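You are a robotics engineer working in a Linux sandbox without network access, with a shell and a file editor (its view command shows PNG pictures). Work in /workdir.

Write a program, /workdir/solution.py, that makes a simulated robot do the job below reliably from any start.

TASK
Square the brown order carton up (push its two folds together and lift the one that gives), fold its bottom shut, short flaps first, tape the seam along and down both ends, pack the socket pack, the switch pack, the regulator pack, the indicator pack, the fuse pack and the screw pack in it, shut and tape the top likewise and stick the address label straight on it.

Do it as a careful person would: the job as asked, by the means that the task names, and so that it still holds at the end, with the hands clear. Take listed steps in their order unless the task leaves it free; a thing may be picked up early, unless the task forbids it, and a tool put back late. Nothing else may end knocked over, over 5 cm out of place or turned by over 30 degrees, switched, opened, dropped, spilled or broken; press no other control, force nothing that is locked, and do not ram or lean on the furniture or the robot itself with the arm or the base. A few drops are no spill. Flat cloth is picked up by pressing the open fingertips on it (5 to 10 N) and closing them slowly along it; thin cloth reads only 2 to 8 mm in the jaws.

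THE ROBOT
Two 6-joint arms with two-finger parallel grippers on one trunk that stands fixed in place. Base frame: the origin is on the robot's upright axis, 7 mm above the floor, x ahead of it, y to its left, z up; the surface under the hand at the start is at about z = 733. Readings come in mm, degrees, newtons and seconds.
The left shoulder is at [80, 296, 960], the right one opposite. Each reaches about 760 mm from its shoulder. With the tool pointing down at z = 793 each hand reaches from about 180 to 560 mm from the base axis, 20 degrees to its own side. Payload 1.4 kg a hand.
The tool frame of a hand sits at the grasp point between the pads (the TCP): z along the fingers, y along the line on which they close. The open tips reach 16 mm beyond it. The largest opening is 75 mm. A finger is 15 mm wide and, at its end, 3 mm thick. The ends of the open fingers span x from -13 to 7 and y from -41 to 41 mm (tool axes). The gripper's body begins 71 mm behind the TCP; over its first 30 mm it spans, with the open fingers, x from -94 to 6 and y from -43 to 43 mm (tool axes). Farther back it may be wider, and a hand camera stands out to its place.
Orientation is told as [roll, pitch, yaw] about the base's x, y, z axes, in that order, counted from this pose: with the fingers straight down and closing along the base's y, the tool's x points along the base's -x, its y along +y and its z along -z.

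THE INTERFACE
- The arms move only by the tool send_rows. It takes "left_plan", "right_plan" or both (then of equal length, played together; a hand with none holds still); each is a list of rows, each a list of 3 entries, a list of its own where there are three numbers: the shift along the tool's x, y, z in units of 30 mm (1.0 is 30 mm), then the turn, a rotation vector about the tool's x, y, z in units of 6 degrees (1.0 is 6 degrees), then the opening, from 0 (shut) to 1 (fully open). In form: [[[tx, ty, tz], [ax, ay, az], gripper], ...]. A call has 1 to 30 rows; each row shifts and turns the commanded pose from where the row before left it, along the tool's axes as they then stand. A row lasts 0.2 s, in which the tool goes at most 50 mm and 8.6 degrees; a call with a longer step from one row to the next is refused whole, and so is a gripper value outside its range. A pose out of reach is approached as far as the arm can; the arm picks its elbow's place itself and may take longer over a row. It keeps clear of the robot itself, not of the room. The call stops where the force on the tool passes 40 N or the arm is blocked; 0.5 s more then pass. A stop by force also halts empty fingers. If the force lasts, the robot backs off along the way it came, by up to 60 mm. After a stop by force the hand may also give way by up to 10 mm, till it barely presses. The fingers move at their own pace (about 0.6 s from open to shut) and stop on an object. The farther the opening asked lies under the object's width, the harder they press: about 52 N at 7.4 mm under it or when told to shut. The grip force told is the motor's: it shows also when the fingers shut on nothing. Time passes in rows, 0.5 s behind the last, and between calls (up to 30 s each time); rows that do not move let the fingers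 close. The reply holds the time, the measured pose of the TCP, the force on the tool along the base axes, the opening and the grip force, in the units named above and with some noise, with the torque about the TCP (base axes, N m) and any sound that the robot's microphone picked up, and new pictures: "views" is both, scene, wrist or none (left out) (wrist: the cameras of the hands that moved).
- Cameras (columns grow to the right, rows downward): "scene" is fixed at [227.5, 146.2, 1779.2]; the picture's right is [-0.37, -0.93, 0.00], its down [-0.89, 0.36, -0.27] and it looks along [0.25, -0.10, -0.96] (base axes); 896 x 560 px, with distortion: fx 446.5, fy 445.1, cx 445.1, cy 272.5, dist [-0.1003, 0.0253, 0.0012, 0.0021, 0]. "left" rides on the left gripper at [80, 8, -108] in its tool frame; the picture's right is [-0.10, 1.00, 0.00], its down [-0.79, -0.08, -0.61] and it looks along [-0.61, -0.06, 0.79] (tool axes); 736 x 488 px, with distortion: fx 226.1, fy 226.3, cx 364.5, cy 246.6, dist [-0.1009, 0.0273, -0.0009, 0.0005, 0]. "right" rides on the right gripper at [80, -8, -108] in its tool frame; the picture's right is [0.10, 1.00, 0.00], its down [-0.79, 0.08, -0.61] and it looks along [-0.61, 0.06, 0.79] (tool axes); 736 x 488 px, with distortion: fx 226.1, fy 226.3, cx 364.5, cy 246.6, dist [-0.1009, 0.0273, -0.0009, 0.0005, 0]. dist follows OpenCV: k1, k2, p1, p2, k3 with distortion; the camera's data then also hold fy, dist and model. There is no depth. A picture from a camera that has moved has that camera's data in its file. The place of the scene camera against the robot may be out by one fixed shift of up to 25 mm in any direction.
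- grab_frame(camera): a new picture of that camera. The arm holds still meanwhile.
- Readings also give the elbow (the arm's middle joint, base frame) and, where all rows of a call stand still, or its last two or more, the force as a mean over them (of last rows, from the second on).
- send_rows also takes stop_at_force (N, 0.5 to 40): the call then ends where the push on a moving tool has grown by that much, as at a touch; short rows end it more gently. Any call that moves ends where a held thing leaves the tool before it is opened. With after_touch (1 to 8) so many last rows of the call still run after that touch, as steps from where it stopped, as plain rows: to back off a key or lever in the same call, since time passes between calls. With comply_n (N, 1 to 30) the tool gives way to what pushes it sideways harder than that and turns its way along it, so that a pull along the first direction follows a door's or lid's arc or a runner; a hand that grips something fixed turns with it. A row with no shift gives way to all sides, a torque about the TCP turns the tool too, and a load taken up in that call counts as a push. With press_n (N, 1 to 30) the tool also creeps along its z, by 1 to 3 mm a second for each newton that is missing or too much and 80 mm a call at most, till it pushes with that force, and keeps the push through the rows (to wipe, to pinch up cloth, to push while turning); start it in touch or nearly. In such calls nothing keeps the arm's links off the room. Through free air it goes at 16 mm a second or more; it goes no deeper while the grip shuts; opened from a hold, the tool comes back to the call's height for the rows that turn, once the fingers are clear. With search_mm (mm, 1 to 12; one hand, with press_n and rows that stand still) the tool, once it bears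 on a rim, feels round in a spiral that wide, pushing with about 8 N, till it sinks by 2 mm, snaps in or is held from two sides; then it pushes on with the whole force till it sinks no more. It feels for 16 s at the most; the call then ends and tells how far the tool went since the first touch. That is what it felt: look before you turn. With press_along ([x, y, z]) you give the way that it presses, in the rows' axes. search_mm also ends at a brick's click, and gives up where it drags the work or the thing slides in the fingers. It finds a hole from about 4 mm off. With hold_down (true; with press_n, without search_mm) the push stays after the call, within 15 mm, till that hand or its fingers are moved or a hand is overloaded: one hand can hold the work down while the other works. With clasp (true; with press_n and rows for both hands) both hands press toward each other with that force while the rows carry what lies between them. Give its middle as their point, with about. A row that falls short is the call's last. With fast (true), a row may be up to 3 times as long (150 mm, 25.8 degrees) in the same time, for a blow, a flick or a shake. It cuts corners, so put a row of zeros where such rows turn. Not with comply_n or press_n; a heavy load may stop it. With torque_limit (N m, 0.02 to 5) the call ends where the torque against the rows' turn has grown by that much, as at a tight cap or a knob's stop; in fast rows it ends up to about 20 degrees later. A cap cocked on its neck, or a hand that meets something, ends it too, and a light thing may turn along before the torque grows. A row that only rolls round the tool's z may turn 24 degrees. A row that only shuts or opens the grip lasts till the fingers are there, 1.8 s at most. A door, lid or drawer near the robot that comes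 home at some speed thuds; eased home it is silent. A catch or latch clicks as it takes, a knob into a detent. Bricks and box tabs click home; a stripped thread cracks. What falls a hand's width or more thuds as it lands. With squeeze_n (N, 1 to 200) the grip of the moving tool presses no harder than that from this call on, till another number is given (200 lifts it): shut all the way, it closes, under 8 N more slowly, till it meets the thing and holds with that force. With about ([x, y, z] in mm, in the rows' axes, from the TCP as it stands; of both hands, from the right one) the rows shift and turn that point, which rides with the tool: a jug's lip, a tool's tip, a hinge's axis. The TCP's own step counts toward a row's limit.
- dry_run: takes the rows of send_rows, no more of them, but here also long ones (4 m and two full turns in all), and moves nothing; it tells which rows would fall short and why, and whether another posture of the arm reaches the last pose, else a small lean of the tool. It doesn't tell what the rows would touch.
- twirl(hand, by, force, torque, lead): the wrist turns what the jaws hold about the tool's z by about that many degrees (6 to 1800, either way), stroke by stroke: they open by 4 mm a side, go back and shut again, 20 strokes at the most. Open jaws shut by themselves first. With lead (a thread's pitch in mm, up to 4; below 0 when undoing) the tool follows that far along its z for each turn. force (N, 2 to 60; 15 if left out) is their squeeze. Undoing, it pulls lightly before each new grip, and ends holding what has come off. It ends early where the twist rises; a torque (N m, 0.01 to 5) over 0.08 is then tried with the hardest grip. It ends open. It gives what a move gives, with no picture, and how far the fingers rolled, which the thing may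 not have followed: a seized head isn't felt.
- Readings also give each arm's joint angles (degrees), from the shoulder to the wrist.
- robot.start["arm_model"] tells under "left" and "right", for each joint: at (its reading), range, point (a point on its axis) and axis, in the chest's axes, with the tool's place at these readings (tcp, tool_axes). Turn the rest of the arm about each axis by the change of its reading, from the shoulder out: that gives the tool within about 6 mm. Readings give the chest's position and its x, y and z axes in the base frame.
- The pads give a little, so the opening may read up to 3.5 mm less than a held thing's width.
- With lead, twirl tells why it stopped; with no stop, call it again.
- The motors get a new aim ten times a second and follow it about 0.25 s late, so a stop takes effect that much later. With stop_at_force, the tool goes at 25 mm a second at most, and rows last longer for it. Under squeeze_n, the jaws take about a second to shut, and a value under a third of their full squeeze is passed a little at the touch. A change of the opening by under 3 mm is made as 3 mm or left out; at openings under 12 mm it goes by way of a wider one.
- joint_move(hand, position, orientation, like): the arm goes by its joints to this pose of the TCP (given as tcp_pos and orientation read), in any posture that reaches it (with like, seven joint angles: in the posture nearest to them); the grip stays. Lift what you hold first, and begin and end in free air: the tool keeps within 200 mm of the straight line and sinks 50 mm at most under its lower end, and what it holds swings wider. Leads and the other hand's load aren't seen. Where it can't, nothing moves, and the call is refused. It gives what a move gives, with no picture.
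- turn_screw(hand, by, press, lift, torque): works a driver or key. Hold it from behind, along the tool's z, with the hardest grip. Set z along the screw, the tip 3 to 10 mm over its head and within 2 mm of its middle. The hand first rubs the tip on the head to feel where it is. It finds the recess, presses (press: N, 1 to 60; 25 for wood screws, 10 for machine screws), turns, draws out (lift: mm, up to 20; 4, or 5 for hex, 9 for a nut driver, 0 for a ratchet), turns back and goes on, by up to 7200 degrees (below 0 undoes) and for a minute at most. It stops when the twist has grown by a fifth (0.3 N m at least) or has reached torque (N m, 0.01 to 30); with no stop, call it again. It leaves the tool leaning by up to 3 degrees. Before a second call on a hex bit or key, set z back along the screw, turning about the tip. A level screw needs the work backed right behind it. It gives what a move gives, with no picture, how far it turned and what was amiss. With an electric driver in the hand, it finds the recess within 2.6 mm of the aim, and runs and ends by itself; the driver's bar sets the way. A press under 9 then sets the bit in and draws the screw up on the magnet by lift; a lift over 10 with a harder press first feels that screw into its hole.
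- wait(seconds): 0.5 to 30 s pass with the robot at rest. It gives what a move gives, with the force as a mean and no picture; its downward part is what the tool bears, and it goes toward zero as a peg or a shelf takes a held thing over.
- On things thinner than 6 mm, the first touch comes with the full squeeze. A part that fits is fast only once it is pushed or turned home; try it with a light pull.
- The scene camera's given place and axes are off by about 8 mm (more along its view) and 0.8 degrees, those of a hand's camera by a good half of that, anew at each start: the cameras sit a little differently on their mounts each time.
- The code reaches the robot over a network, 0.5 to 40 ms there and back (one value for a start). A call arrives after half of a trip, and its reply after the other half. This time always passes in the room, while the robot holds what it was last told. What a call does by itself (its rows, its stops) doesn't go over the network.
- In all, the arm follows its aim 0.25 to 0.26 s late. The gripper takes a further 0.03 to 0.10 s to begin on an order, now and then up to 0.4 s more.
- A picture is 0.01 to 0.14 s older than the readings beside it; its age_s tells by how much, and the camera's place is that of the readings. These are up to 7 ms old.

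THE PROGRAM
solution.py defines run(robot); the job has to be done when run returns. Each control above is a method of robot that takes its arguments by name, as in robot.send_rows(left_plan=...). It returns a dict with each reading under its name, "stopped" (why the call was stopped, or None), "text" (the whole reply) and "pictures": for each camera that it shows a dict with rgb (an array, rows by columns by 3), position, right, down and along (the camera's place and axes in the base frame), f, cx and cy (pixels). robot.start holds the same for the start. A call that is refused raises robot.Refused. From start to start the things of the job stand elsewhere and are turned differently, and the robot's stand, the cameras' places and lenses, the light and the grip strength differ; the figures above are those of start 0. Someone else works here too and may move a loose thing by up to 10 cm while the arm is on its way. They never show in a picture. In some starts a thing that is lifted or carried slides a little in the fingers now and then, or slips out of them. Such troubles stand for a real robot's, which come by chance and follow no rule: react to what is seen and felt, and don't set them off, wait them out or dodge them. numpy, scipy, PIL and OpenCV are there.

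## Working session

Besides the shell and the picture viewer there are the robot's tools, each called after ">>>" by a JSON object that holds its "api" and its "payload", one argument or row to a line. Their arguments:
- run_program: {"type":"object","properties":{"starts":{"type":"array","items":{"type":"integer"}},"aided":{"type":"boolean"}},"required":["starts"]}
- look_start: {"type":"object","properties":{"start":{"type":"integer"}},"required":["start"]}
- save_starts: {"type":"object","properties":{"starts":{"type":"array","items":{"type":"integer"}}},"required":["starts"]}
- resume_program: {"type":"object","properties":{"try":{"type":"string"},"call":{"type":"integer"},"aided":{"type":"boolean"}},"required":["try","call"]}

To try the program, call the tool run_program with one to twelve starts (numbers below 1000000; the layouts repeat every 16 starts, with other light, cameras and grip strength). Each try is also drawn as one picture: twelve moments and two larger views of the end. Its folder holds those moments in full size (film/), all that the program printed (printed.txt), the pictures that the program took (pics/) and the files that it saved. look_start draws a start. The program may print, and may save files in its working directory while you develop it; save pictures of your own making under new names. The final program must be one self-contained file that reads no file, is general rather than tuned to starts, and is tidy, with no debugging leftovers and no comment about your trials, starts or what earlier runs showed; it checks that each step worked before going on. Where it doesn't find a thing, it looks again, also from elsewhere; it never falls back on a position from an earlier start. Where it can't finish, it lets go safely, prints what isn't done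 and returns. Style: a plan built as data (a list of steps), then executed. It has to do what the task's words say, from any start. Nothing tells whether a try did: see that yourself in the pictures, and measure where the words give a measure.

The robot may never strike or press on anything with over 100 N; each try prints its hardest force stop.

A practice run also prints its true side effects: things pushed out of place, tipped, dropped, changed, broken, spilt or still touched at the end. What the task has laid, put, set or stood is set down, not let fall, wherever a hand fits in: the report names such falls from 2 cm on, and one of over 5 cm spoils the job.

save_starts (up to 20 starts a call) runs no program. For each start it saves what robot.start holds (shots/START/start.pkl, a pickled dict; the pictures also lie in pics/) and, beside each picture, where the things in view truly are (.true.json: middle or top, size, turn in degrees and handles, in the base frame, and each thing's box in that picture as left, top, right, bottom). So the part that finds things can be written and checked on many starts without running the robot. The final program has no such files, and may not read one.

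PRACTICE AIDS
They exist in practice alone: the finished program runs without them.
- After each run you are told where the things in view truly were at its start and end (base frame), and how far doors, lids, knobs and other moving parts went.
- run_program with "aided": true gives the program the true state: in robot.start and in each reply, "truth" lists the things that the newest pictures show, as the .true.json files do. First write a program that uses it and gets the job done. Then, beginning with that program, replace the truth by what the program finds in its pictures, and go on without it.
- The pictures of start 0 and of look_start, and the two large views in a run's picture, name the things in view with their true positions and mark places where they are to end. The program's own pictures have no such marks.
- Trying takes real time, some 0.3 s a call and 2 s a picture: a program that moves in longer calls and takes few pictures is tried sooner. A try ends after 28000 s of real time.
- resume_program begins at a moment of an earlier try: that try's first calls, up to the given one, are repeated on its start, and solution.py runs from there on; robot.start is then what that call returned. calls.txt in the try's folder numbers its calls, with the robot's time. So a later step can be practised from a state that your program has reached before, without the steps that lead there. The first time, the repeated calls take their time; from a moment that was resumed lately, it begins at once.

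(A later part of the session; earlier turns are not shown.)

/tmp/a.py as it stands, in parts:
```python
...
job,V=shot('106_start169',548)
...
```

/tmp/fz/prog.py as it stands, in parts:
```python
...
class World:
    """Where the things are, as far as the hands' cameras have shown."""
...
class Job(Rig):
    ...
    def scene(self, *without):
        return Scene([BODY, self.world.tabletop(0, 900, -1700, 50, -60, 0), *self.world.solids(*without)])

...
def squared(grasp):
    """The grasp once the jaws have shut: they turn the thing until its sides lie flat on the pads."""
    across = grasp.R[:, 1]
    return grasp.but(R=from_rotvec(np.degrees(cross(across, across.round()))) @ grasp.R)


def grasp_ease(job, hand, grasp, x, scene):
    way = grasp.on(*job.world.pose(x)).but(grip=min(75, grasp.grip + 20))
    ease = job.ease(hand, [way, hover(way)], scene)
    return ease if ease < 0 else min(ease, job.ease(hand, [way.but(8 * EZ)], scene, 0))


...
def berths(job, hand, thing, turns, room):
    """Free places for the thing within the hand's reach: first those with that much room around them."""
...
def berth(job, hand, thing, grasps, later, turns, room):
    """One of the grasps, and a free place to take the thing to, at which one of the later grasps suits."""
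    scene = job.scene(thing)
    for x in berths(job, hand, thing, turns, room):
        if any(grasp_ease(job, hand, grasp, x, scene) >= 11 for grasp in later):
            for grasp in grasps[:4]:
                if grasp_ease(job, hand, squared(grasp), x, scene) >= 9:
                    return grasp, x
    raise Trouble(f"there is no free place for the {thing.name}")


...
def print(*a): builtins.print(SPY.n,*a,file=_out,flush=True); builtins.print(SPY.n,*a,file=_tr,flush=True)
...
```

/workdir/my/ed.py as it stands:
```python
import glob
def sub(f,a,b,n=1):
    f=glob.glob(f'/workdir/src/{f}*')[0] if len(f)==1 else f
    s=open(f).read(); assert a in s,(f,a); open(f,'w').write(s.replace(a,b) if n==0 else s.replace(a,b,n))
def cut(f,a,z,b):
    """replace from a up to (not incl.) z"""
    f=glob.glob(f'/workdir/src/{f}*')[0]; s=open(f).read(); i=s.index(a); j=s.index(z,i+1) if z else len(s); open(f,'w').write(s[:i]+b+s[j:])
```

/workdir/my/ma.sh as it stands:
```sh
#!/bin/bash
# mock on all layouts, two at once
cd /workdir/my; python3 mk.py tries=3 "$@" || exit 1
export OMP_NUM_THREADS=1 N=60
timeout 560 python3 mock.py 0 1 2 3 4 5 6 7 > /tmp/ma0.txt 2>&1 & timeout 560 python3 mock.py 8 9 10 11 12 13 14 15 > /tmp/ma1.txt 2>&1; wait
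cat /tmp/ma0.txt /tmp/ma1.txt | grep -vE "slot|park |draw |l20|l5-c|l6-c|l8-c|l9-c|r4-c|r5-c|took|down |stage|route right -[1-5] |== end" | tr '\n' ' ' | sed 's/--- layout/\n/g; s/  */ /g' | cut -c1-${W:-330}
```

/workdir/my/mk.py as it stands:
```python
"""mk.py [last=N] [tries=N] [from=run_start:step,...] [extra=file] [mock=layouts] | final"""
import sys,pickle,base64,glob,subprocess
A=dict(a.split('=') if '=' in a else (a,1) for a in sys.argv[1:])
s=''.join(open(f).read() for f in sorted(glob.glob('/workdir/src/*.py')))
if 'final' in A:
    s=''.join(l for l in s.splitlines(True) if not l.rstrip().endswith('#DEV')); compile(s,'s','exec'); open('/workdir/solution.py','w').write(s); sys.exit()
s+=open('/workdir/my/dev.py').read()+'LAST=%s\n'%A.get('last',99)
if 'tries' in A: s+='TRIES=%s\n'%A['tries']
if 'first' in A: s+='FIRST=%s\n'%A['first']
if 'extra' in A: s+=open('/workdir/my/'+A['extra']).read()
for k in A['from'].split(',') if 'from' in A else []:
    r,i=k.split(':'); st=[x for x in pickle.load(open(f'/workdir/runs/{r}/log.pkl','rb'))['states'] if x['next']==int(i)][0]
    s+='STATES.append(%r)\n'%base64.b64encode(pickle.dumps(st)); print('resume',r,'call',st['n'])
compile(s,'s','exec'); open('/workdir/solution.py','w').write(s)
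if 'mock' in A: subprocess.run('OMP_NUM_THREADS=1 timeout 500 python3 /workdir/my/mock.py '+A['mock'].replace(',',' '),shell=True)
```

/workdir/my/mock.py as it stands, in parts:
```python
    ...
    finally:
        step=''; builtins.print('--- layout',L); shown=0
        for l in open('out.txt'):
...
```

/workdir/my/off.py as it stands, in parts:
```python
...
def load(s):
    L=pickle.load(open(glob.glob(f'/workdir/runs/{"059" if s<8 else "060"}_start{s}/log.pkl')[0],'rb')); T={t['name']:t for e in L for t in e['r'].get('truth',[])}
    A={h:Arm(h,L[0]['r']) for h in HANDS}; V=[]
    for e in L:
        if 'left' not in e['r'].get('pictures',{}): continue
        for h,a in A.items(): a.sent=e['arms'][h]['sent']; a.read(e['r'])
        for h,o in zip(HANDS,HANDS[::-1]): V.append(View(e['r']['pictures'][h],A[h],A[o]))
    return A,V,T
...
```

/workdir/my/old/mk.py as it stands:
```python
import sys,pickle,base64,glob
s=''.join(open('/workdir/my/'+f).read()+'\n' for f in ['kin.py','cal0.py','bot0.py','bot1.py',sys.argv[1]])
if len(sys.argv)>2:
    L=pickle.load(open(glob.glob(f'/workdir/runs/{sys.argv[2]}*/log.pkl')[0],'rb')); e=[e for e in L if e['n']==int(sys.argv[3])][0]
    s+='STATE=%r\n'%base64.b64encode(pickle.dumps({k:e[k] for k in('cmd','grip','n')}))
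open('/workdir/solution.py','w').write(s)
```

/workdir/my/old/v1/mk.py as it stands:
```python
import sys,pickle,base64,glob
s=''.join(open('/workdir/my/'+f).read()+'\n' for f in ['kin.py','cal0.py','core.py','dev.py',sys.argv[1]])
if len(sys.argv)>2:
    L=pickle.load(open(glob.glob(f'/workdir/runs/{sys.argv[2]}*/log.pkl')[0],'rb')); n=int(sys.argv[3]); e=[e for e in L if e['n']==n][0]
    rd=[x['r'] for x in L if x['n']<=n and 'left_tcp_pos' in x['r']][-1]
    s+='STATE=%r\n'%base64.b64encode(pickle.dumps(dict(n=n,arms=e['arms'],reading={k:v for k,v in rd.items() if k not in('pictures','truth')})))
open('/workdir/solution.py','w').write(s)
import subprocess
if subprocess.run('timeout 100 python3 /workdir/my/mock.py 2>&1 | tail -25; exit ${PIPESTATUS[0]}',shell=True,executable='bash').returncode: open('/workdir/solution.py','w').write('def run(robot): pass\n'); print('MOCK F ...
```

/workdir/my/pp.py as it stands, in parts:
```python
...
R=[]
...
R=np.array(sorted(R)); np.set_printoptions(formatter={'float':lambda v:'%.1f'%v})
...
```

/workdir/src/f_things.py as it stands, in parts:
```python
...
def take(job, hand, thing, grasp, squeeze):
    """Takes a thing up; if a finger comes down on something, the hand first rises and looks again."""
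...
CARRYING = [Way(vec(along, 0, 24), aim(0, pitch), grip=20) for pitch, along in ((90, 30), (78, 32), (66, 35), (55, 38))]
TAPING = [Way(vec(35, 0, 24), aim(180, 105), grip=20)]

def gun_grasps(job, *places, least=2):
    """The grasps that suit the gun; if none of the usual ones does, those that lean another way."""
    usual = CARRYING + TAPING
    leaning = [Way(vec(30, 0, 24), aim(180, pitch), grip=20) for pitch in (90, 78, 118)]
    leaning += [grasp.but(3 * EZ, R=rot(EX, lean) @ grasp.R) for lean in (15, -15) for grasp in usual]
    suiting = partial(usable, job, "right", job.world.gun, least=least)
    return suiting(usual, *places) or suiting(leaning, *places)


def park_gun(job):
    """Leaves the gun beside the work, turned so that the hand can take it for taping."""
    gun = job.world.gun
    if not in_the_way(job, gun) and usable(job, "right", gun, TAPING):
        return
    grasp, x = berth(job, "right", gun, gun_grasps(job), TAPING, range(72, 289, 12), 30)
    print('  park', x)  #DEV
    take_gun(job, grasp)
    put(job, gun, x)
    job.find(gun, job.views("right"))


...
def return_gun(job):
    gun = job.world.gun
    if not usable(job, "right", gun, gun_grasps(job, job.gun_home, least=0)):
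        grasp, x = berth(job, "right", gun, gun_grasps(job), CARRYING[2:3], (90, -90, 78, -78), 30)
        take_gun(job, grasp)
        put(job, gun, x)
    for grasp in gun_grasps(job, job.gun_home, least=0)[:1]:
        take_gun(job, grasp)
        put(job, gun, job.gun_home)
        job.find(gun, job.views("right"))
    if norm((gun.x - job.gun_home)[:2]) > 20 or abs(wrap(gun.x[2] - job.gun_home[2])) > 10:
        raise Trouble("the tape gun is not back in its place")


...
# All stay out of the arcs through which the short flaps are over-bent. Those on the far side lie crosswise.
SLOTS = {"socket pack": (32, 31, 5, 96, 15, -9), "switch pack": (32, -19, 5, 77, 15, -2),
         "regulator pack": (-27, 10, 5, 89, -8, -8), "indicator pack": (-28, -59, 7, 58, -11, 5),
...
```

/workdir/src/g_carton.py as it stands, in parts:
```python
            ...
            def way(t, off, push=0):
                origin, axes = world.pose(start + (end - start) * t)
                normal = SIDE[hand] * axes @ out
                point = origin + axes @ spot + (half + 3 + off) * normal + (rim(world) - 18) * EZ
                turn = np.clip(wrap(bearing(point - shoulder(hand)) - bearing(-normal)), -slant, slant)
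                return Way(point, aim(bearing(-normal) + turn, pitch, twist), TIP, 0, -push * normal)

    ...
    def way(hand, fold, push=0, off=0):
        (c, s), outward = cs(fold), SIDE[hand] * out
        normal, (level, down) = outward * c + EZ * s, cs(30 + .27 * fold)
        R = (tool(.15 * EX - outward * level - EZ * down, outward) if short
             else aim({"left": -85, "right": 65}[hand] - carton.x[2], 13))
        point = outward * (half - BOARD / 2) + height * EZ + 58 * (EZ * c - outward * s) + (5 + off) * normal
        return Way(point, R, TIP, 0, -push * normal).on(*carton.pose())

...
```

```bash
cd /workdir && cat src/g_carton.py
```

```text
# ---------------------------------------------------------------- squaring the carton up

FLAT_MIDDLE = vec(0, -75, 0)


def is_flat(world):
    return world.stance == LYING and world.carton.x[3] < 25


def flat_path(job):
    """The places through which the flat carton slides to where it is squared up, clear of the board."""
    world = job.world
    origin, axes = world.carton.pose()
    start, end = origin + axes @ FLAT_MIDDLE, job.station + 70 * EY + FLAT_MIDDLE
    foot, facing = world.board.pose()
    path = []
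    for t in np.linspace(0, 1, 9):
        yaw = wrap(world.carton.x[2]) * (1 - t)
        x = vec(*(start + t * (end - start) - rot(EZ, yaw) @ FLAT_MIDDLE)[:2], yaw, 2)
        x[:2] -= facing[:2, 0] * max(0, ((world.carton.corners(x) - foot) @ facing[:, 0]).max() + 25) * (0 < t < 1)
        path.append(x)
    return path


def work_zone(job):
    """Shapes that cover all that the carton and the hands sweep over, low on the table."""
    zone = [job.station + block(*bounds) for bounds in ((-140, 140, -205, 200), (-85, 90, 0, 305), (-25, 95, -290, 350))]
    zone.append(tape_place(job) * (1, 1, 0) + prism(disc(0, 0, 150), 0, 1))
    return zone + [job.world.carton.corners(x) for x in (flat_path(job) if is_flat(job.world) else [None])]


def slide_flat(job):
    """Slides the flat carton to the station under two fingertips."""
    world, carton = job.world, job.world.carton
    for _ in range(5):
        job.find(carton)
        path = flat_path(job)
        if norm((path[0] - path[-1])[:2]) < 15 and abs(path[0][2]) < 6:
            return
        if any(in_the_way(job, thing) for thing in (world.gun, *world.packs)):
            park_gun(job)
            gather_packs(job, True)
            continue
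        path = [x for x in path if abs(x[2] - path[0][2]) < 80]
        spots = sorted((vec(0, 35, 9), vec(0, -185, 9)), key=lambda spot: -spot[1] * cs(path[len(path) // 2][2])[0])

        def stroke(hand, skew, pitch, turn):
            spot = spots[HANDS.index(hand)] + SIDE[hand] * skew * EX
            points = [origin + axes @ spot for origin, axes in map(world.pose, path)]
            ways = [Way(point, aim(bearing(point - shoulder(hand)) - SIDE[hand] * turn, pitch), PAD, 0,
                        1.4 * unit(point - last) - 4 * EZ) for last, point in zip(points[:1] + points, points)]
            first, last = (way.but(force=NOTHING) for way in (ways[0], ways[-1]))
            return [first.but(45 * EZ), first, *ways, last, last.but(45 * EZ)]

        strokes = job.easiest_pair(stroke, (0, 40, -40, 80, -80), [*itertools.product((62, 52, 44, 38), (15, 0))], enough=12)
        job.travel(**{hand: ways[0] for hand, ways in strokes.items()})
        job.move(12, **strokes)
        carton.x = path[-1]
    raise Trouble("the flat carton does not slide")


def square_up(job):
    """Pushes the two folds together, lifts the right one, and bends the creases past square."""
    carton = job.world.carton
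    if is_flat(job.world):
        slide_flat(job)
    pose = carton.pose()
    back = vec(0, 13, 15)

    def left(u, z, push=0):
        return Way(vec(0, u, z), rot(EX, -36) @ tool(vec(.1, 0, -1), -EX), TIP, 0,
                   -push * EY - (z < 3) * (1 + .1 * push) * EZ).on(*pose)

    def right(u, z, push=0, against=115, lean=20, out=.1):
        return Way(vec(0, u, z), rot(EX, lean) @ tool(vec(out, 0, -1), -EX), back, 20,
                   push * unit(vec(0, against - u, 4 - z))).on(*pose)

    def span():
        return norm(job.left.point() - job.right.point())

    if is_flat(job.world):
        job.travel(left=left(127, 60), right=right(-274, 60))
        job.move(15, left=left(123, 2), right=right(-271, 7))
        job.move(5, left=left(119, 2, 5), right=right(-262, 7, 5))
        job.move(8, right=right(-250, 70, 5))
        flat = span()
        for push in range(9, 28, 3):
            job.move(5, left=left(118, 2, push), right=right(-250, 70, push))
            print('   push', push, round(flat, 1), round(span(), 1), angles())  #DEV
            if span() < 335:
                raise Trouble("a finger slid off the carton's fold")
            if span() < flat - 5:
                break
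        else:
            raise Trouble("the carton does not open")
        carton.x[3] = 25
    elif carton.x[3] < 65:
        c, s = cs(carton.x[3])
        job.travel(left=left(135, 60), right=right(-130 - 150 * c, 150 * s + 50, lean=25))
        job.move(10, left=left(121, 2), right=right(-120 - 150 * c, 150 * s + 2, lean=25))
    shift = 0
    if carton.x[3] < 65:
        for opening, shift, z in ((35, 5, 2), (55, 5, 2), (65, -5, 14), (80, -35, 14), (95, -65, 14)):
            c, s = cs(opening)
            if opening > carton.x[3]:
                job.move(8, left=left(115 + shift - (z - 2) * c / s, z, 2 / s),
                         right=right(shift - 110 - 150 * c, 150 * s + 2, 2 / s, shift + 110, 2.5 + opening / 2, .2))
        job.move(right=job.right.goal.but(force=-4 * EZ), left=job.left.goal.but(force=NOTHING))
        job.move(15, left=[left(shift + 141, 18), left(shift + 176, 94), left(shift + 256, 144)])
    else:
        c, s = cs(carton.x[3])
        top = right(-103 - 150 * c, 150 * s + 7, lean=50, out=.2)
        job.travel(right=top.but(40 * EZ))
        job.move(10, right=[top, top.but(force=-4 * EZ)])
    for opening, push in ((105, 4), (115, 3), (125, 3), (137, 3), (125, 1.5), (110, 1), (95, 0)):
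        c, s = cs(opening)
        job.move(8, right=right(shift - 110 - 150 * c, 150 * s + 6, lean=50, out=.2).but(force=-push * EZ))
        if opening > 135:
            job.wait(6)
    job.move(right=job.right.goal.but(50 * EZ))
    job.world.stand(LYING, carton.x[:3] + .7 * shift * pose[1][:, 1])
    job.find(carton)
    if abs(carton.x[3] - 90) > 12:
        raise Trouble("the carton does not stand square")


# ---------------------------------------------------------------- turning and shifting the carton

# For each stance: where the fingertips clasp an end wall, how far the carton reaches from the robot,
# and the height of the point that will be its middle after the turn.
CLASPS = {LYING: (vec(12, 0, 108), 128.5, WIDE), UPTURNED: (vec(0, 0, 128), WIDE, 100), TIPPED: (vec(22, 0, 108), 85, WIDE)}


def quarter_turn(job, grip, tilt):
    """Clasps the end walls with four fingertips and gives the carton a quarter turn away from the robot.
    The fingers stay nearly level all the way: steeper ones slide on the card."""
    world, carton, stance = job.world, job.world.carton, job.world.stance
    spot, far, middle = CLASPS[stance]
    start, end = carton.x[:3].copy(), job.station + (spot[2] - middle - spot[0]) * EX

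    def clasp(turn, up=0, push=0, gap=0):
        (c, s), way = cs(turn), rot(EY, 29 + turn) @ EX
        point, slant = vec(spot[0], 0, spot[2] * c + (far - spot[0]) * s + up), min(.45, -.23 / way[2])
        return {hand: Way(point + side * (LONG + gap) * EY,
                          rot(EZ, side * gap / 6) @ rot(way, -side * tilt)
                          @ tool(way * slant - side * math.sqrt(1 - slant ** 2) * EY, way),
                          TIP - 4 * EX, 56, -side * push * EY).on(*world.pose(start + (end - start) * turn / 90))
                for hand, side in SIDE.items()}

    def follow(speed, *clasps):
        job.move(speed, 4, **{hand: [ways[hand] for ways in clasps] for hand in HANDS})

    job.travel(**clasp(0, gap=28))
    follow(8, clasp(0, gap=-2), clasp(0, push=grip))
    print('   span', round(norm(job.left.point() - job.right.point())), angles())  #DEV
    if abs(norm(job.left.point() - job.right.point()) - 2 * LONG) > 15:
        raise Trouble("the hands missed the carton's end walls")
    world.stances = (stance, tuple(carton.x[3:])), (stance + 1, ())
    follow(10, *(clasp(turn, 18, grip) for turn in range(0, 91, 15)))
    print('   turned', *[a.point() - a.goal.point for a in job.arm.values()], walls())  #DEV
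    world.stand(stance + 1, job.station)
    follow(5, clasp(90, push=grip), clasp(90))
    follow(10, clasp(90, gap=20), clasp(90, 15, gap=35))


def check_turn(job):
    """Looks whether a turn that was begun has come off."""
    if job.world.stances:
        views = job.behold(job.world.carton)
        job.world.tell_stance(views)
        job.find(job.world.carton, views)
        job.world.stances = ()


def roll_over(job, stance):
    """Turns the carton on from this stance; if it swings back between the fingers, they press harder and at a tilt."""
    check_turn(job)
    for grip, tilt in ((7, .5), (9, 1.5), (10, -1)):
        if job.world.stance == stance:
            if grip > 7: print('  !roll again')  #DEV
            quarter_turn(job, grip, tilt)
            check_turn(job)
    if job.world.stance == stance:
        raise Trouble("the carton has not turned over")


def tape_place(job):
    """Turned so that the right hand can follow the seam, and so far out that its wrist passes the mast."""
    return vec(max(job.station[0], 430 + 5 * job.right.trim[3]), .4 * job.station[1] - 15, 57)


def packing_place(job):
    return vec(job.station[0] - 15, 75, 0)


# Where the carton can be pinched, and its turn at which the hands change from the end walls to the long ones.
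END_WALLS = [(EY, LONG, across * EX) for across in (-25, 0, 25)]
LONG_WALLS = [(EX, WIDE, along * EY) for along in (45, 20, 70)]
CHANGE_OVER = 37


def place_carton(job, goal, near=12, straight=5):
    """Slides and turns the standing carton, pinched between a fingertip of each hand."""
    world, carton = job.world, job.world.carton
    grip, lag = 4 + .7 * len(set(world.packs) - set(world.things)), NOTHING
    for slips in range(6):
        start, end = carton.x[:3].copy(), goal.copy()
        if norm((goal - start)[:2]) < near + 2 * slips and abs(goal[2] - start[2]) < straight + slips:
            return
        if (start[2] - CHANGE_OVER) * (goal[2] - CHANGE_OVER) < 0 and abs(start[2] - CHANGE_OVER) > 6:
            end = vec(*max(start, goal, key=lambda x: x[2])[:2], CHANGE_OVER + 4 * np.sign(goal[2] - start[2]))
        pinches = END_WALLS + LONG_WALLS if start[2] + end[2] < 2 * CHANGE_OVER else LONG_WALLS + END_WALLS
        end += lag * (lag * (end - start) > 0)

        def pinch(hand, walls, pitch, slant, twist):
            out, half, spot = walls

            def way(t, off, push=0):
                origin, axes = world.pose(start + (end - start) * t)
                normal = SIDE[hand] * axes @ out
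                point = origin + axes @ spot + (half + 3 + off) * normal + (rim(world) - 18) * EZ
                turn = np.clip(wrap(bearing(point - shoulder(hand)) - bearing(-normal)), -slant, slant)
                return Way(point, aim(bearing(-normal) + turn, pitch, twist), TIP, 0, -push * normal)

            return [way(0, 30), way(0, 0), *(way(t, 0, grip) for t in np.linspace(0, 1, 5)), way(1, 0), way(1, 30)]

        options = [*itertools.product((13,), (20, 32, 44, 56), (0, 90, -90)),
                   *itertools.product((28, 20), (25, 38, 50), (0,)), (13, 64, 0), (20, 60, 0)]
        ways = job.easiest_pair(pinch, pinches, options, carton, enough=9)
        job.travel(**{hand: ways[hand][0] for hand in HANDS})
        job.move(8, 4, **ways)
        carton.x[:3] = end
        job.find(carton)
        lag = np.clip(end - carton.x[:3], -10, 10)
    raise Trouble("the carton does not go to its place")


def bring_carton(job, place):
    place_carton(job, place(job))


# ---------------------------------------------------------------- folding the flaps

def rim(world):
    return UPRIGHT_RIM if world.stance == UPRIGHT else UPTURNED_RIM


def spread_flaps(job):
    """Bends both long flaps a little outward, so that the short ones pass between them."""
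    carton = job.world.carton

    def stroke(hand, side, turn, pitch):
        out = side * SIDE[hand] * EX
        point = (WIDE - BOARD - 3) * out + (0, SIDE[hand] * 25, rim(job.world) + FLAP - 10)
        touch = Way(point, aim(side * turn - SIDE[hand] * 90, pitch), TIP, 0)
        inside = [touch.but(70 * EZ - 24 * out), touch.but(-24 * out)]
        return [way.on(*carton.pose()) for way in (*inside, touch, touch.but(14 * out, force=3.5 * out), *inside[::-1])]

    strokes = job.easiest_pair(stroke, (1, -1), [*itertools.product((15, 0), (55, 65, 48))], carton)
    job.travel(**{hand: ways[0] for hand, ways in strokes.items()})
    job.move(6, **{hand: ways[:4] for hand, ways in strokes.items()})
    job.wait(10)
    print('   spread', angles())  #DEV
    job.move(10, **{hand: ways[4:] for hand, ways in strokes.items()})


def fold_flaps(job, short):
    """Bends two facing flaps in together, so that their pushes cancel, and holds them until the creases have set.
    The first long flap to come down is pressed at once, which keeps the carton from sliding."""
    carton = job.world.carton
    first, out, half, height = (4, EY, LONG, rim(job.world)) if short else (6, EX, WIDE, rim(job.world) + BOARD)
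    step, last, most = (12, 149, 7) if short else (6, 88, 14)

    def way(hand, fold, push=0, off=0):
        (c, s), outward = cs(fold), SIDE[hand] * out
        normal, (level, down) = outward * c + EZ * s, cs(30 + .27 * fold)
        R = (tool(.15 * EX - outward * level - EZ * down, outward) if short
             else aim({"left": -85, "right": 65}[hand] - carton.x[2], 13))
        point = outward * (half - BOARD / 2) + height * EZ + 58 * (EZ * c - outward * s) + (5 + off) * normal
        return Way(point, R, TIP, 0, -push * normal).on(*carton.pose())

    def reached(hand):
        origin, axes = carton.pose()
        tip = (job.arm[hand].point() - origin) @ axes
        return bearing((tip[2] - height, half - BOARD / 2 - SIDE[hand] * tip @ out)) + 5

    def bend(hands, fold):
        push, down = np.full(len(hands), 3.0 if short else 5.0), np.zeros(len(hands), bool)
        job.move(10, **{hand: way(hand, fold) for hand in hands})
        fold = min(last, fold + 10)
        for _ in range(55):
            job.move(6, **{hand: way(hand, *goal) for hand, *goal in zip(hands, np.where(down, last, fold), push)})
            lag = fold - vec(*map(reached, hands))
            down |= (fold - lag > 76) & (not short)
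            trace('fold', fold, *push, *lag, *[v for h in hands for t in [(job.arm[h].point() - carton.pose()[0]) @ carton.pose()[1]] for v in (math.hypot(t[2] - height, half - SIDE[h] * t @ out), t @ cross(EZ, out))])  #DEV
            if abs(lag).max() > 35:
                raise Trouble("a finger slid off its flap")
            lag += (lag.mean() - lag) * max(0, cs(fold)[0]) ** 2
            if fold >= last - 9 * short and ((lag < 7) & (fold == last) | (push == most)).all():
                break
            push = np.clip(push + .15 * lag, np.where(down, 8, 1), most)
            fold = min(last, fold + step * (lag.mean() < (7 if push.max() < 9 else 4) or fold > 125))
        if min(map(reached, hands)) < last - (40 if short else 12):
            raise Trouble("a flap does not give")
        if not short:
            job.move(5, **{hand: way(hand, 90, 12) for hand in hands})
        print('   held', push, vec(*map(reached, hands)), angles())  #DEV

    place_carton(job, job.station if short else tape_place(job), 20, 6)
    if short and job.world.loose and carton.x[4:6].min() < 20:
        spread_flaps(job)
    start = dict(zip(HANDS, np.clip(folds(job, first), 0, last / 2) if job.world.loose else carton.x[first:]))
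    job.travel(**{hand: way(hand, start[hand], off=28) for hand in HANDS})
    job.world.loose = first, first + 1
    if abs(start["left"] - start["right"]) < 25 and (short or max(start.values()) < 42):
        bend(HANDS, min(start.values()))
    else:
        for hand in sorted(HANDS, key=start.get, reverse=True):
            bend([hand], start[hand])
    job.wait(30)
    job.move(10, **{hand: [way(hand, last - 25, 1), *(way(hand, fold) for fold in range(last - 45, 35, -20)),
                           way(hand, 40, off=30)] for hand in HANDS})
    carton.x[first:first + 2] = 90 if short else 55
    if folds(job, first).min() < (62 if short else 35):
        raise Trouble("a flap sprang back")
    settle(job)


def folds(job, first):
    """Looks how far a pair of flaps is folded."""
    job.world.loose = first, first + 1
    job.find(job.world.carton)
    return job.world.carton.x[first:first + 2].copy()


def settle(job):
    """From now on the flaps count as standing where they were last seen."""
    job.world.loose = ()
    job.world.carton.x[4:] = np.minimum(job.world.carton.x[4:], 90)


# ---------------------------------------------------------------- taping

ROLLER = vec(233, -33, 30)


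def tape_seam(job):
    """Holds the long flaps shut with the left hand and rolls tape up one end, along the seam and down the other."""
    world, carton, gun = job.world, job.world.carton, job.world.gun
    top = rim(world) + 2 * BOARD

    def roller(along, up, lean, push=NOTHING, across=0):
        c, s = cs(lean)
        seat, axes = gun.seat(), np.array([(0, -s, -c), (0, -c, s), (-1, 0, 0)]).T
        return Way(vec(across, along, top + up), axes @ seat.R, (ROLLER - seat.p) @ seat.R, 0, push).on(*carton.pose())

    def roll(stops, push):
        """Rolls from stop to stop, and notes at each whether tape was heard to come off the roll."""
        origin, axes = carton.pose()
        across = 0
        for along, up, lean in stops:
            off = (job.right.point() - origin) @ axes - (0, along, top + up)
            across = np.clip(across - .5 * off[0], -10, 10)
            give = abs(unit(push)) * np.clip(off, -9, 9)
            stuck = norm(off - give) > 19
            job.move(5, 2, right=roller(along + give[1], up + give[2], lean, push / (1 + stuck), across))
            trace('roll', along, up, *((job.right.point() - origin) @ axes - (0, along, top + up)))  #DEV
            if abs((job.right.point() - origin) @ axes - (0, along, top + up)).max() > 30:
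                raise Trouble("the roller left the seam")
            rips.append("rip" in job.heard)
            job.heard = ""

    def astride(up, grip, push):
        return Way(vec(0, 20, top + 2 + up), aim(-90, 37), PAD, grip, -push * EZ).on(*carton.pose())

    def aside(along, azimuth, pitch, twist):
        way = Way(vec(60, along, top + 2), aim(azimuth - carton.x[2], pitch, twist), TIP, 0).on(*carton.pose())
        return [way.but(25 * EZ), way, way.but(force=-12 * EZ)]

    place_carton(job, tape_place(job), 24, 8)
    park_gun(job)
    take_gun(job, TAPING[0])
    before = carton.x.copy()
    views = job.approach(carton, left=job.gaze("left", carton.pose()[0] + top * EZ), right=roller(-165, 0, 8))
    gauge_seat(job, gun, views, .22)
    if abs(carton.x - before).max() < 5:
        carton.x = before
    job.travel(left=astride(85, 75, 0))
    job.move(8, left=[astride(35, 75, 0), astride(22, 60, 4), astride(10, 52, 8), astride(0, 49, 14)])
    print('   shut', job.left.point() - job.left.goal.point, angles())  #DEV
    if abs(job.left.point()[2] - job.left.goal.point[2]) > 10:
        raise Trouble("the long flaps do not shut")

    job.heard, rips, wall = "", [], LONG + 13
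    job.move(10, right=roller(-140, -52, 10))
    job.move(5, 2, right=roller(-wall, -52, 10, EY))
    roll([(-wall, up, 12.5 + up / 20) for up in range(-52, -9, 7)], 4.5 * EY)
    job.move(5, 2, right=[roller(-wall, -10, 12), roller(-129, 8, 12), roller(-118, 19, 12), roller(-102, 18, 12),
                          roller(-102, 13, 12, -EZ)])
    roll([(along, 13, 17 + along / 20) for along in range(-102, -20, 6)], -5 * EZ)
    job.move(10, left=[astride(0, 49, 0), astride(25, 0, 0).but(20 * carton.pose()[1][:, 1])])
    hold = job.easiest("left", aside, [(20, -80, 35, -90), (50, -90, 35, -90), (70, -95, 35, -90)])
    job.move(12, left=hold)
    roll([(along, 13, 22 + .27 * along) for along in range(-21, 106, 6)], -5 * EZ)
    job.move(5, 2, right=[roller(107, 13, 50), roller(122, 19, 53), roller(139, 8, 56), roller(138, -17, 56),
                          roller(wall, -17, 56, -EY)])
    roll([(wall, up, 56) for up in range(-18, -55, -6)], -4.5 * EY)
    job.move(5, 2, right=[roller(wall, -54, 48, -2 * EY), roller(wall + 1, -54, 40, -2 * EY), roller(wall + 5, -54, 34),
                          roller(150, -45, 40), roller(150, 45, 40)])
    silence, cut = np.diff(np.flatnonzero([True, *rips, True])).max(), "snap" in job.heard
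    print('   tape', sum(rips), silence, cut)  #DEV
    job.move(12, left=[hold[1], hold[0].but(30 * EZ)])
    carton.x[6:] = 90
    job.go_home("left")
    put(job, gun, gun.source)
    if folds(job, 6).min() < 75 or not cut:
        raise Trouble("the tape does not hold the flaps")
    if silence > 7:
        raise Trouble("the tape has not stuck all the way")
    settle(job)
```

```bash
cd /workdir && python3 - <<'E'
import sys; sys.path.insert(0,'my')
from ed import *
sub('f','''def gun_grasps(job, *places, least=2):
    """The grasps that suit the gun; if none of the usual ones does, those that lean another way."""''','''def gun_grasps(job, *places):
    """The grasps that suit the gun; if none of the usual ones suits well, also those that lean another way."""''')
sub('f','''    suiting = partial(usable, job, "right", job.world.gun, least=least)
    return suiting(usual, *places) or suiting(leaning, *places)''','''    suiting = partial(usable, job, "right", job.world.gun)
    return suiting(usual, *places) or suiting(usual + leaning, *places, least=0)''')
sub('f','gun_grasps(job, job.gun_home, least=0)','gun_grasps(job, job.gun_home)',0)
sub('f','''    gun = job.world.gun
    try:
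        take(job, "right", gun, grasp, 200)''','''    gun = job.world.gun
    if grasp not in CARRYING + TAPING: print('  !leaning', grasp.R[:, 2] * 100)  #DEV
    try:
        take(job, "right", gun, grasp, 200)''')
E
python3 my/pp.py 96; python3 my/mk.py from=106_start169:27 last=27 tries=3
```

```text
44
[[133.0 147.0 26.5 -28.6 1.8 -62.5 -3.1 -5.6]
 [146.3 148.0 27.7 -26.4 3.5 -60.4 -0.1 -2.0]
 [149.0 149.0 31.0 -23.0 9.0 -57.8 3.2 2.0]
 [150.0 150.0 33.3 -19.8 11.8 -55.4 5.9 7.4]
 [151.0 152.0 34.8 -17.8 14.4 -52.5 7.3 9.0]]
[[133.0 151.0 34.0 -19.0 8.0 -57.0 3.0 3.0]
 [134.0 148.0 33.5 -19.6 6.9 -57.8 4.5 -3.2]
 [134.0 149.0 34.3 -18.8 9.4 -55.5 5.2 7.4]
 [134.0 150.0 34.3 -17.8 10.4 -53.4 6.2 6.4]]
resume 106_start169 call 544
```

>>> {"api": "resume_program", "payload": {
  "try": "106_start169",
  "call": 544,
  "aided": true
}}

```text
start 169: the program ran to its end; ended at 1272 s after 11 calls; force stops 0; side effects: none; picture: runs/110_start169/film.png
truly, at the start (base frame, mm): brown order carton middle [393.0, 2.0, 735.0], turned -93.0 degrees; socket pack middle [305.0, 208.0, 755.0], turned -88.0 degrees; brown order carton inside top [346.0, 5.0, 811.0], turned -93.0 degrees; switch pack middle [317.0, 401.0, 755.0], turned 124.0 degrees; regulator pack middle [598.0, 79.0, 754.0], turned 57.0 degrees; indicator pack middle [490.0, 281.0, 747.0], turned 145.0 degrees; fuse pack middle [420.0, 174.0, 749.0], turned -61.0 degrees; screw pack middle [608.0, 161.0, 748.0], turned -24.0 degrees; address label middle [438.0, -506.0, 808.0], turned -93.0 degrees; brown order carton back bottom flap middle [293.0, -142.0, 744.0], turned to 0.0 degrees (shut 90.0, open 0.0); brown order carton left wall middle [395.0, 37.0, 741.0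], turned to 2.0 degrees (shut 90.0, open 0.0); brown order carton left bottom flap middle [308.0, 42.0, 741.0], turned to 0.0 degrees (shut 90.0, open 0.0); brown order carton front bottom flap middle [302.0, 7.0, 735.0], turned to 0.0 degrees (shut 90.0, open 0.0); brown order carton left top flap middle [482.0, 32.0, 741.0], turned to 0.0 degrees (shut 90.0, open 0.0); brown order carton back wall middle [384.0, -148.0, 744.0], turned to 178.0 degrees (shut 90.0, open 0.0); brown order carton front top flap middle [484.0, -3.0, 735.0], turned to 0.0 degrees (shut 90.0, open 0.0)
truly, at the end (base frame, mm): brown order carton middle [485.0, -1.0, 788.0], turned -96.0 degrees; address label middle [438.0, -506.0, 808.0], turned -93.0 degrees; red tape gun middle [362.0, -348.0, 762.0], turned -2.0 degrees; label feeder middle [464.0, -508.0, 770.0], turned -93.0 degrees; brown order carton right wall middle [397.0, -108.0, 788.0], turned to 87.5 degrees (shut 90.0, open 0.0); brown order carton back top flap middle [370.0, 5.0, 841.0], turned to 90.2 degrees (shut 90.0, open 0.0); brown order carton left top flap middle [418.0, 77.0, 837.0], turned to 89.9 degrees (shut 90.0, open 0.0); brown order carton right top flap middle [399.0, -70.0, 835.0], turned to 93.5 degrees (shut 90.0, open 0.0); brown order carton back wall middle [332.0, 9.0, 788.0], turned to 92.5 degrees (shut 90.0, open 0.0); brown order carton front top flap middle [447.0, 3.0, 841.0], turned to 89.7 degrees (shut 90.0, open 0.0); brown order carton left wall middle [420.0, 115.0, 788.0], turned to 87.5 degrees (shut 90.0, open 0.0); brown order carton back bottom flap middle [370.0, 5.0, 735.0], turned to 90.0 degrees (shut 90.0, open 0.0)
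truly, parts that move: brown order carton back bottom flap turns from 90 (shut) to 0 (open) degrees: 0 at the start, 0 to 90 on the way, 90 at the end; brown order carton left wall turns from 90 (shut) to 0 (open) degrees: 2 at the start, 2 to 87.5 on the way, 87.5 at the end; brown order carton left bottom flap turns from 90 (shut) to 0 (open) degrees: 0 at the start, 0 to 0 on the way, 0 at the end; brown order carton front bottom flap turns from 90 (shut) to 0 (open) degrees: 0 at the start, 0 to 0 on the way, 0 at the end; brown order carton left top flap turns from 90 (shut) to 0 (open) degrees: 0 at the start, 0 to 89.9 on the way, 89.9 at the end; brown order carton back wall turns from 90 (shut) to 0 (open) degrees: 178 at the start, 92.5 to 178 on the way, 92.5 at the end; brown order carton front top flap turns from 90 (shut) to 0 (open) degrees: 0 at the start, 0 to 89.7 on the way, 89.7 at the end; brown order carton right top flap turns from 90 (shut) to 0 (open) degrees: 93.5 at the start, 93.5 to 93.5 on the way, 93.5 at the end
```

```bash
cd /workdir && cat runs/110_start169/out.txt; grep -h "tape gun" shots/9/*.true.json shots/9/pics/*.true.json 2>/dev/null | head -3 | cut -c1-300; python3 - <<'E'
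import json,glob
for f in glob.glob('/workdir/shots/9/**/*.true.json',recursive=True):
    d=json.load(open(f)); 
    for t in (d if isinstance(d,list) else d.get('things',[])):
        if 'gun' in t['name']: print(t)
E
```

```text
544 resumed 0.0 [array([-0, 0, 0]), array([0, -0, -0])]
544 == 27 put the tape gun back t1250 real 0
544   !leaning [21 25 -94]
546    see tape [588 -319 -72] d [1 2 -1] 0.38 err [6 2 -1] 
549    took tape gun miss [-2 1 2] width 21.8 held err [-1 5 -7]
551    down [-1 3 -3] held err [1 3 -12]
555 == end t1271 real 23
```

```bash
cd /workdir && grep -n "PACKS = " -A3 src/*.py; python3 - <<'E'
import sys; sys.path.insert(0,'my')
from ed import *
sub('f','"socket pack": (32, 31, 5, 96, 15, -9), "switch pack": (32, -19, 5, 77, 15, -2)','"socket pack": (32, 29, 5, 95, 15, -9), "switch pack": (32, -21, 5, 76, 15, -2)')
E
bash my/ma.sh; cat my/mockx.py
```

```text
src/d_world.py:5:PACKS = {"socket pack": ("green", (50, 62, 44)), "switch pack": ("navy", (50, 62, 44)),
src/d_world.py-6-         "regulator pack": ("orange", (50, 60, 42)), "indicator pack": ("red", (48, 60, 28)),
src/d_world.py-7-         "fuse pack": ("yellow", (48, 60, 32)), "screw pack": ("white", (40, 55, 30))}
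src/d_world.py-8-# The carton, outside: half its length and width, its board, and a flap's length.

 0 
 1 
 2 
 3 
 4 
 5 9 !route right 0 (0, 3, 9, 1) [16, 16] [186 -196 1138] 
 6 
 7 15 !near r6-carton -14 
 8 23 !route left -3 (0, 2, 4, 1) [16, 16] [191 189 1141] 
 9 
 10 15 !route left 0 (0, 2, 12, 1) [14, 16] [186 219 1126] 
 11 9 !route left -2 (0, 3, 4, 1) [14, 16] [214 180 1139] 
 12 
 13 9 !route right 0 (0, 6, 4, 1) [16, 16] [311 -48 905] 
 14 
 15 13 !near r18-label feeder 1 14 !near r18-label feeder 1 14 !route right 0 (0, 2, 4, 1) [1, 16] [200 -168 1135] 
if os.environ.get('FUZZ'):
    import random
    rnd=random.Random(int(os.environ['FUZZ'])*100+L); TRIES=4
    _pool=rnd.choice(pickle.load(open('/workdir/my/trims.pkl','rb')))
    def _survey2(W,views,old=_survey):
        old(W,views); W.level+=rnd.uniform(-4,4)
        for a,t in zip(W.arms.values(),_pool[1]): a.trim=t
        for t in W.things: t.x=t.x+vec(*[rnd.gauss(0,2) for _ in range(3)],0)[:len(t.x)]
    World.survey=_survey2
    EV=dict(move=rnd.choice(list(PACKS)),slip=[rnd.randrange(18),rnd.randrange(18)],n=0)
    def _free(W,t,x):
        C=t.corners(x); return gaps([*W.solids(t)])(C).min()>3 and gaps(W.brinks())(C.mean(0))>30
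    def _approach(job,thing,old=Job.approach,**g):
        if thing.name==EV['move']:
            EV['move']=None
            for _ in range(50):
                x=thing.x+rnd.uniform(50,100)*heading(rnd.uniform(0,360))
                if _free(job.world,thing,x): job.travel(**g); thing.x=x; raise Trouble('*moved %s %s'%(thing.name[:4],x))
        return old(job,thing,**g)
    Job.approach=_approach
    def _take(job,hand,thing,*a,old=take):
        old(job,hand,thing,*a); EV['n']+=1
        if EV['n']-1 in EV['slip']:
            part_with(thing); x0=thing.source
            if hand=="right" and job.gun_home is None: job.gun_home=x0
            if hand=='left' and rnd.random()<.5: thing.build=rnd.choice(pack_builds(thing.name))
            thing.x=x0
            for _ in range(50):
                x=x0+vec(rnd.gauss(0,25),rnd.gauss(0,25),rnd.gauss(0,25 if hand=='left' else 12))
                if _free(job.world,thing,x): thing.x=x; break
            raise Trouble('*slip %s %s %s'%(thing.name[:4],thing.x,size_of(thing) if hand=='left' and stands(thing) else ''))
    take=_take
```

```bash
cd /workdir && cat >> my/mockx.py <<'E'
if os.environ.get('TRIM3'):
    def _survey3(W,views,old=_survey):
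        old(W,views)
        for a,t in zip(W.arms.values(),os.environ['TRIM3'].split(',')): a.trim=a.trim.copy(); a.trim[3]=float(t)
    World.survey=_survey3
E
python3 - <<'E'
import pickle,glob,re
import numpy as np
P=pickle.load(open('/workdir/my/trims.pkl','rb')); T=np.array([[t[3] for t in p[1]] for p in P]); print(len(T),np.sort(T.ravel()).round(1))
E
mkdir -p /tmp/tr; cat src/*.py my/dev.py > /tmp/tr/prog.py
cat > my/tr.sh <<'E'
cd /workdir/my; export OMP_NUM_THREADS=1 N=200 PROG=/tmp/tr/prog.py
for t in -7.5,-7.5 5.5,5.5; do
TRIM3=$t timeout 900 python3 mock.py 0 1 2 3 4 5 6 7 > /tmp/tr/t${t}a.txt 2>&1 & TRIM3=$t timeout 900 python3 mock.py 8 9 10 11 12 13 14 15 > /tmp/tr/t${t}b.txt 2>&1; wait; done
E
bash my/tr.sh; cat /tmp/tr/t*.txt | grep -vE "slot|park |draw |l20|l5-c|l6-c|l8-c|l9-c|r4-c|r5-c|took|down |stage|route right -[1-5] |== end" | tr '\n' ' ' | sed 's/--- layout/\n/g; s/  */ /g' | cut -c1-330
```

```text
73 [-7.3 -7.2 -7.2 -7.2 -7.2 -7.1 -7.1 -7.1 -6.8 -4.  -4.  -3.9 -3.9 -3.9
 -3.9 -3.9 -3.9 -3.9 -2.1 -2.1 -2.1 -2.1 -2.1 -2.  -1.9 -1.8 -1.8 -1.8
 -1.8 -1.8 -1.7 -1.7 -1.7 -1.7 -1.7 -1.7 -1.7 -1.6 -1.6 -1.5 -1.5 -1.5
 -1.5 -1.4 -0.7 -0.7 -0.6 -0.6 -0.5 -0.4 -0.3 -0.3 -0.2 -0.2 -0.2 -0.2
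 -0.2 -0.   0.1  0.1  0.5  0.5  0.5  0.6  0.6  0.6  0.6  0.6  0.6  0.7
  0.7  0.7  0.8  0.8  0.9  0.9  0.9  0.9  1.1  1.1  1.2  1.2  1.2  1.2
  1.2  1.2  1.2  1.2  1.3  1.4  1.4  1.4  1.5  1.5  1.5  1.6  1.6  1.7
  1.7  1.8  1.9  1.9  1.9  1.9  1.9  1.9  1.9  1.9  2.   2.   2.   2.
  2.   2.1  2.1  2.2  2.2  2.2  2.2  2.2  2.3  2.3  2.3  2.3  2.3  2.3
  2.3  2.9  3.1  3.1  3.2  3.7  4.   4.1  4.2  4.4  4.4  4.4  4.4  4.5
  4.5  4.5  4.6  4.6  4.7  4.7]

 0 
 1 4 bring the packs within reach: there is no free place for the screw pack 4 FAILED 
 2 6 !limit left [4 57 65 89 11 -81] [454 124 886] 
 3 
 4 6 !limit left [3 57 63 91 13 -76] [454 130 887] 6 !limit left [3 58 65 90 13 -76] [454 130 883] 
 5 6 !limit left [-0 61 59 101 11 -92] [454 153 883] 6 !limit left [-0 61 60 100 11 -92] [454 153 878] 6 !limit left [-4 60 63 96 14 -92] [454 160 865] 6 !limit left [-8 53 69 93 18 -86] [448 210 886] 13 !limit left [-0 64 61 96 11 -92] [453 153 845] 13 !limit left [-0 65 62 94 11 -92] [453 153 840] 13 !limit left [-4 64 64 91 1
 6 9 !route left -1 (0, 3, 4, 1) [16, 16] [189 190 1133] 
 7 6 !limit left [1 62 60 98 12 -88] [454 144 871] 6 !limit left [1 62 61 96 12 -88] [454 144 866] 6 !limit left [-3 62 63 93 15 -87] [454 151 853] 6 !limit left [-7 54 70 89 19 -81] [449 202 875] 13 !limit left [1 66 62 92 12 -88] [453 144 833] 13 !limit left [1 66 62 91 12 -88] [453 144 828] 14 !limit left [1 68 61 91 12 -88] 
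 8 6 !limit left [4 57 65 89 12 -84] [454 124 885] 
 9 6 !limit left [5 60 63 89 11 -85] [454 124 870] 9 !route left -2 (0, 2, 4, 1) [16, 16] [189 190 1126] 
 10 4 bring the packs within reach: there is no free place for the fuse pack 4 FAILED 
 11 6 !limit left [4 66 48 95 12 -83] [488 124 884] 6 !limit left [4 66 50 93 12 -83] [488 123 879] 6 !limit left [1 65 53 90 15 -82] [488 130 866] 9 !route right 0 (0, 2, 12, 1) [16, 16] [207 -193 1139] 13 !limit left [4 69 51 89 12 -84] [486 124 846] 20 !limit left [36 54 53 89 99 -55] [421 106 861] 
 12 
 13 6 !limit left [4 58 64 89 12 -81] [454 129 880] 9 !route left -1 (0, 2, 4, 1) [14, 16] [188 191 1135] 
 14 4 bring the packs within reach: there is no free place for the regulator pack 4 FAILED 
 15 6 !limit left [-0 62 58 104 15 -96] [454 158 879] 6 !limit left [-0 62 59 102 15 -96] [454 158 875] 6 !limit left [-4 61 61 99 18 -95] [454 165 861] 6 !limit left [-8 54 67 95 22 -89] [448 215 883] 13 !limit left [-0 65 60 98 15 -96] [453 158 841] 13 !limit left [-0 66 60 97 15 -96] [453 158 837] 13 !near r18-label feeder 1 
 0 6 !limit right [14 39 156 -93 45 -79] [437 -107 841] 6 !limit right [15 39 154 -91 45 -79] [437 -100 841] 14 !limit right [8 38 155 -89 39 -82] [447 -132 841] 
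 1 
 2 26 !ease 5 [(array([378, 112, 839]), 28), (array([537, -134, 839]), 28)] 
 3 6 !limit right [14 35 158 -89 45 -79] [437 -107 850] 
 4 
 5 6 !limit right [20 35 155 -89 51 -75] [437 -77 856] 26 !route right 0 (0, 4, 1) [16, 10] [537 -122 836] 
 6 6 !limit right [14 35 157 -91 45 -76] [437 -107 851] 6 !limit right [15 35 155 -89 44 -76] [437 -100 851] 
 7 6 !limit right [18 38 156 -93 49 -73] [437 -86 844] 6 !limit right [19 38 154 -91 48 -73] [437 -79 844] 14 !limit right [12 37 155 -90 43 -75] [447 -111 844] 15 !near r6-carton -16 r7-carton -14 r8-carton -2 
 8 
 9 6 !limit right [12 39 158 -94 41 -74] [437 -107 844] 6 !limit right [13 39 156 -92 41 -74] [437 -100 844] 14 !limit right [5 38 156 -89 35 -77] [447 -132 844] 
 10 6 !limit right [14 38 157 -93 43 -79] [437 -107 844] 6 !limit right [15 38 154 -90 42 -80] [437 -100 844] 15 !route left 0 (0, 2, 12, 1) [14, 16] [186 219 1126] 
 11 4 !near l11-socket pack 2 
 12 
 13 6 !limit right [15 34 157 -89 47 -76] [437 -102 853] 
 14 4 bring the packs within reach: there is no free place for the regulator pack 4 FAILED 
 15 6 !limit right [22 37 154 -92 52 -72] [437 -72 853] 6 !limit right [23 37 152 -90 51 -73] [437 -65 853] 13 !near r18-label feeder 1 14 !limit right [16 36 154 -89 46 -74] [447 -97 853] 14 !near r18-label feeder 1 14 !route right 0 (0, 2, 4, 1) [1, 16] [200 -168 1135] 15 !near r6-carton -15 r8-carton -2 
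```

```bash
cd /workdir && python3 - <<'E'
import sys; sys.path.insert(0,'my')
from ed import *
sub('f','''    for x in berths(job, hand, thing, turns, room):
        if any(grasp_ease(job, hand, grasp, x, scene) >= 11 for grasp in later):
            for grasp in grasps[:4]:
                if grasp_ease(job, hand, squared(grasp), x, scene) >= 9:''','''    for least, x in itertools.product((9, 5), berths(job, hand, thing, turns, room)):
        if any(grasp_ease(job, hand, grasp, x, scene) >= least + 2 for grasp in later):
            for grasp in grasps[:4]:
                if grasp_ease(job, hand, squared(grasp), x, scene) >= least:''')
E
cat src/*.py my/dev.py > /tmp/tr/prog.py; cd my; export OMP_NUM_THREADS=1 N=200 PROG=/tmp/tr/prog.py
(TRIM3=-7.5,0 timeout 500 python3 mock.py 1 10 > /tmp/t1.txt 2>&1 & (TRIM3=-7.5,0 timeout 250 python3 mock.py 14; TRIM3=5.5,0 timeout 250 python3 mock.py 14) > /tmp/t2.txt 2>&1; wait); cat /tmp/t1.txt /tmp/t2.txt | cut -c1-150
```

```text
--- layout 1
1   park [456 -557 75]
4   draw regulator pack [668 73 -62]
4   draw screw pack [683 -22 55]
15   !near r4-carton -15 r7-carton -14 r9-carton -14
15   !near l20-carton -3
17   !near l20-carton -7
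18   !near l20-carton -8
23   !route right -4 (0, 3, 13, 1) [16, 16] [186 -202 1135]
end == end t1321 real 22
--- layout 10
1   park [428 -378 228]
4   draw screw pack [701 337 59]
4   draw fuse pack [694 122 -18]
4 bring the packs within reach: there is no free place for the fuse pack
4 FAILED
end == end t205 real 2
--- layout 14
1   park [381 -368 252]
4   draw screw pack [743 440 49]
4 bring the packs within reach: there is no free place for the screw pack
4 FAILED
end == end t190 real 2
--- layout 14
1   park [381 -368 252]
4   draw screw pack [743 440 49]
4 bring the packs within reach: there is no free place for the screw pack
4 FAILED
end == end t183 real 2
```

```bash
cd /workdir && cat >> my/mockx.py <<'E'
if os.environ.get('DBG'):
    def _berth(job,hand,thing,grasps,later,turns,room,old=berth):
        try: return old(job,hand,thing,grasps,later,turns,room)
        except Trouble:
            B=berths(job,hand,thing,turns,room); sc=job.scene(thing)
            builtins.print(thing.name,thing.x,len(B),len(grasps),[g.R[:,2]*100 for g in grasps],[(t.name[:4],t.x) for t in job.world.things])
            R=[(round(max(grasp_ease(job,hand,g,x,sc) for g in later)),round(max(grasp_ease(job,hand,squared(g),x,sc) for g in grasps[:4])),*x.round()) for x in B]
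            for r in sorted(R,key=lambda r:-min(r[:2]))[:6]+sorted(R,reverse=True)[:3]: builtins.print(np.array(r))
            raise
    berth=_berth
E
cd my; export OMP_NUM_THREADS=1 N=200 PROG=/tmp/tr/prog.py DBG=1
TRIM3=-7.5,0 timeout 500 python3 mock.py 10 14;  TRIM3=5.5,0 timeout 250 python3 mock.py 14
```

```text
fuse pack [618 201 -18] 62 2 [array([53, 0, -85]), array([67, 0, -74])] [('cart', array([425, 80, 0, 2])), ('tape', array([428, -378, -132])), ('labe', array([521, -464, -35])), ('sock', array([410, 616, -48])), ('swit', array([520, 450, 18])), ('regu', array([429, 420, 108])), ('indi', array([510, 561, -60])), ('fuse', array([618, 201, -18])), ('scre', array([437, 518, 30]))]
[6 3 386 488 30]
[7 2 556 300 -90]
[7 1 556 300 90]
[-2 3 395 471 -63]
[-2 3 395 471 117]
[-2 3 386 488 -60]
[7 2 556 300 -90]
[7 1 556 300 90]
[6 3 386 488 30]
--- layout 10
1   park [428 -378 228]
4   draw screw pack [701 337 59]
4   draw fuse pack [694 122 -18]
4 bring the packs within reach: there is no free place for the fuse pack
4 FAILED
end == end t205 real 3
screw pack [645 391 49] 100 1 [array([67, 0, -74])] [('cart', array([425, 80, 0, 2])), ('tape', array([381, -368, -108])), ('labe', array([507, -387, -16])), ('sock', array([480, 488, -66])), ('swit', array([400, 430, -69])), ('regu', array([385, 511, 33])), ('indi', array([427, 572, 7])), ('fuse', array([515, 423, -75])), ('scre', array([645, 391, 49]))]
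[6 16 556 300 0]
[6 16 555 274 -3]
[6 16 555 326 3]
[6 15 553 248 -6]
[4 5 411 651 45]
[6 4 553 352 6]
[9 4 402 642 45]
[9 -224 402 642 225]
[6 16 556 300 0]
--- layout 14
1   park [381 -368 252]
4   draw screw pack [743 440 49]
4 bring the packs within reach: there is no free place for the screw pack
4 FAILED
end == end t190 real 3
screw pack [661 367 49] 96 1 [array([67, 0, -74])] [('cart', array([425, 80, 0, 2])), ('tape', array([381, -368, -108])), ('labe', array([507, -387, -16])), ('sock', array([501, 469, -69])), ('swit', array([422, 439, 21])), ('regu', array([385, 511, 33])), ('indi', array([427, 572, 7])), ('fuse', array([522, 398, -78])), ('scre', array([661, 367, 49]))]
[4 16 556 300 0]
[4 16 555 274 -3]
[4 15 553 248 -6]
[12 4 402 642 45]
[3 5 411 651 45]
[4 3 555 326 3]
[12 4 402 642 45]
[12 -243 402 642 225]
[4 16 556 300 0]
--- layout 14
1   park [381 -368 252]
4   draw screw pack [743 440 49]
4 bring the packs within reach: there is no free place for the screw pack
4 FAILED
end == end t183 real 3
```

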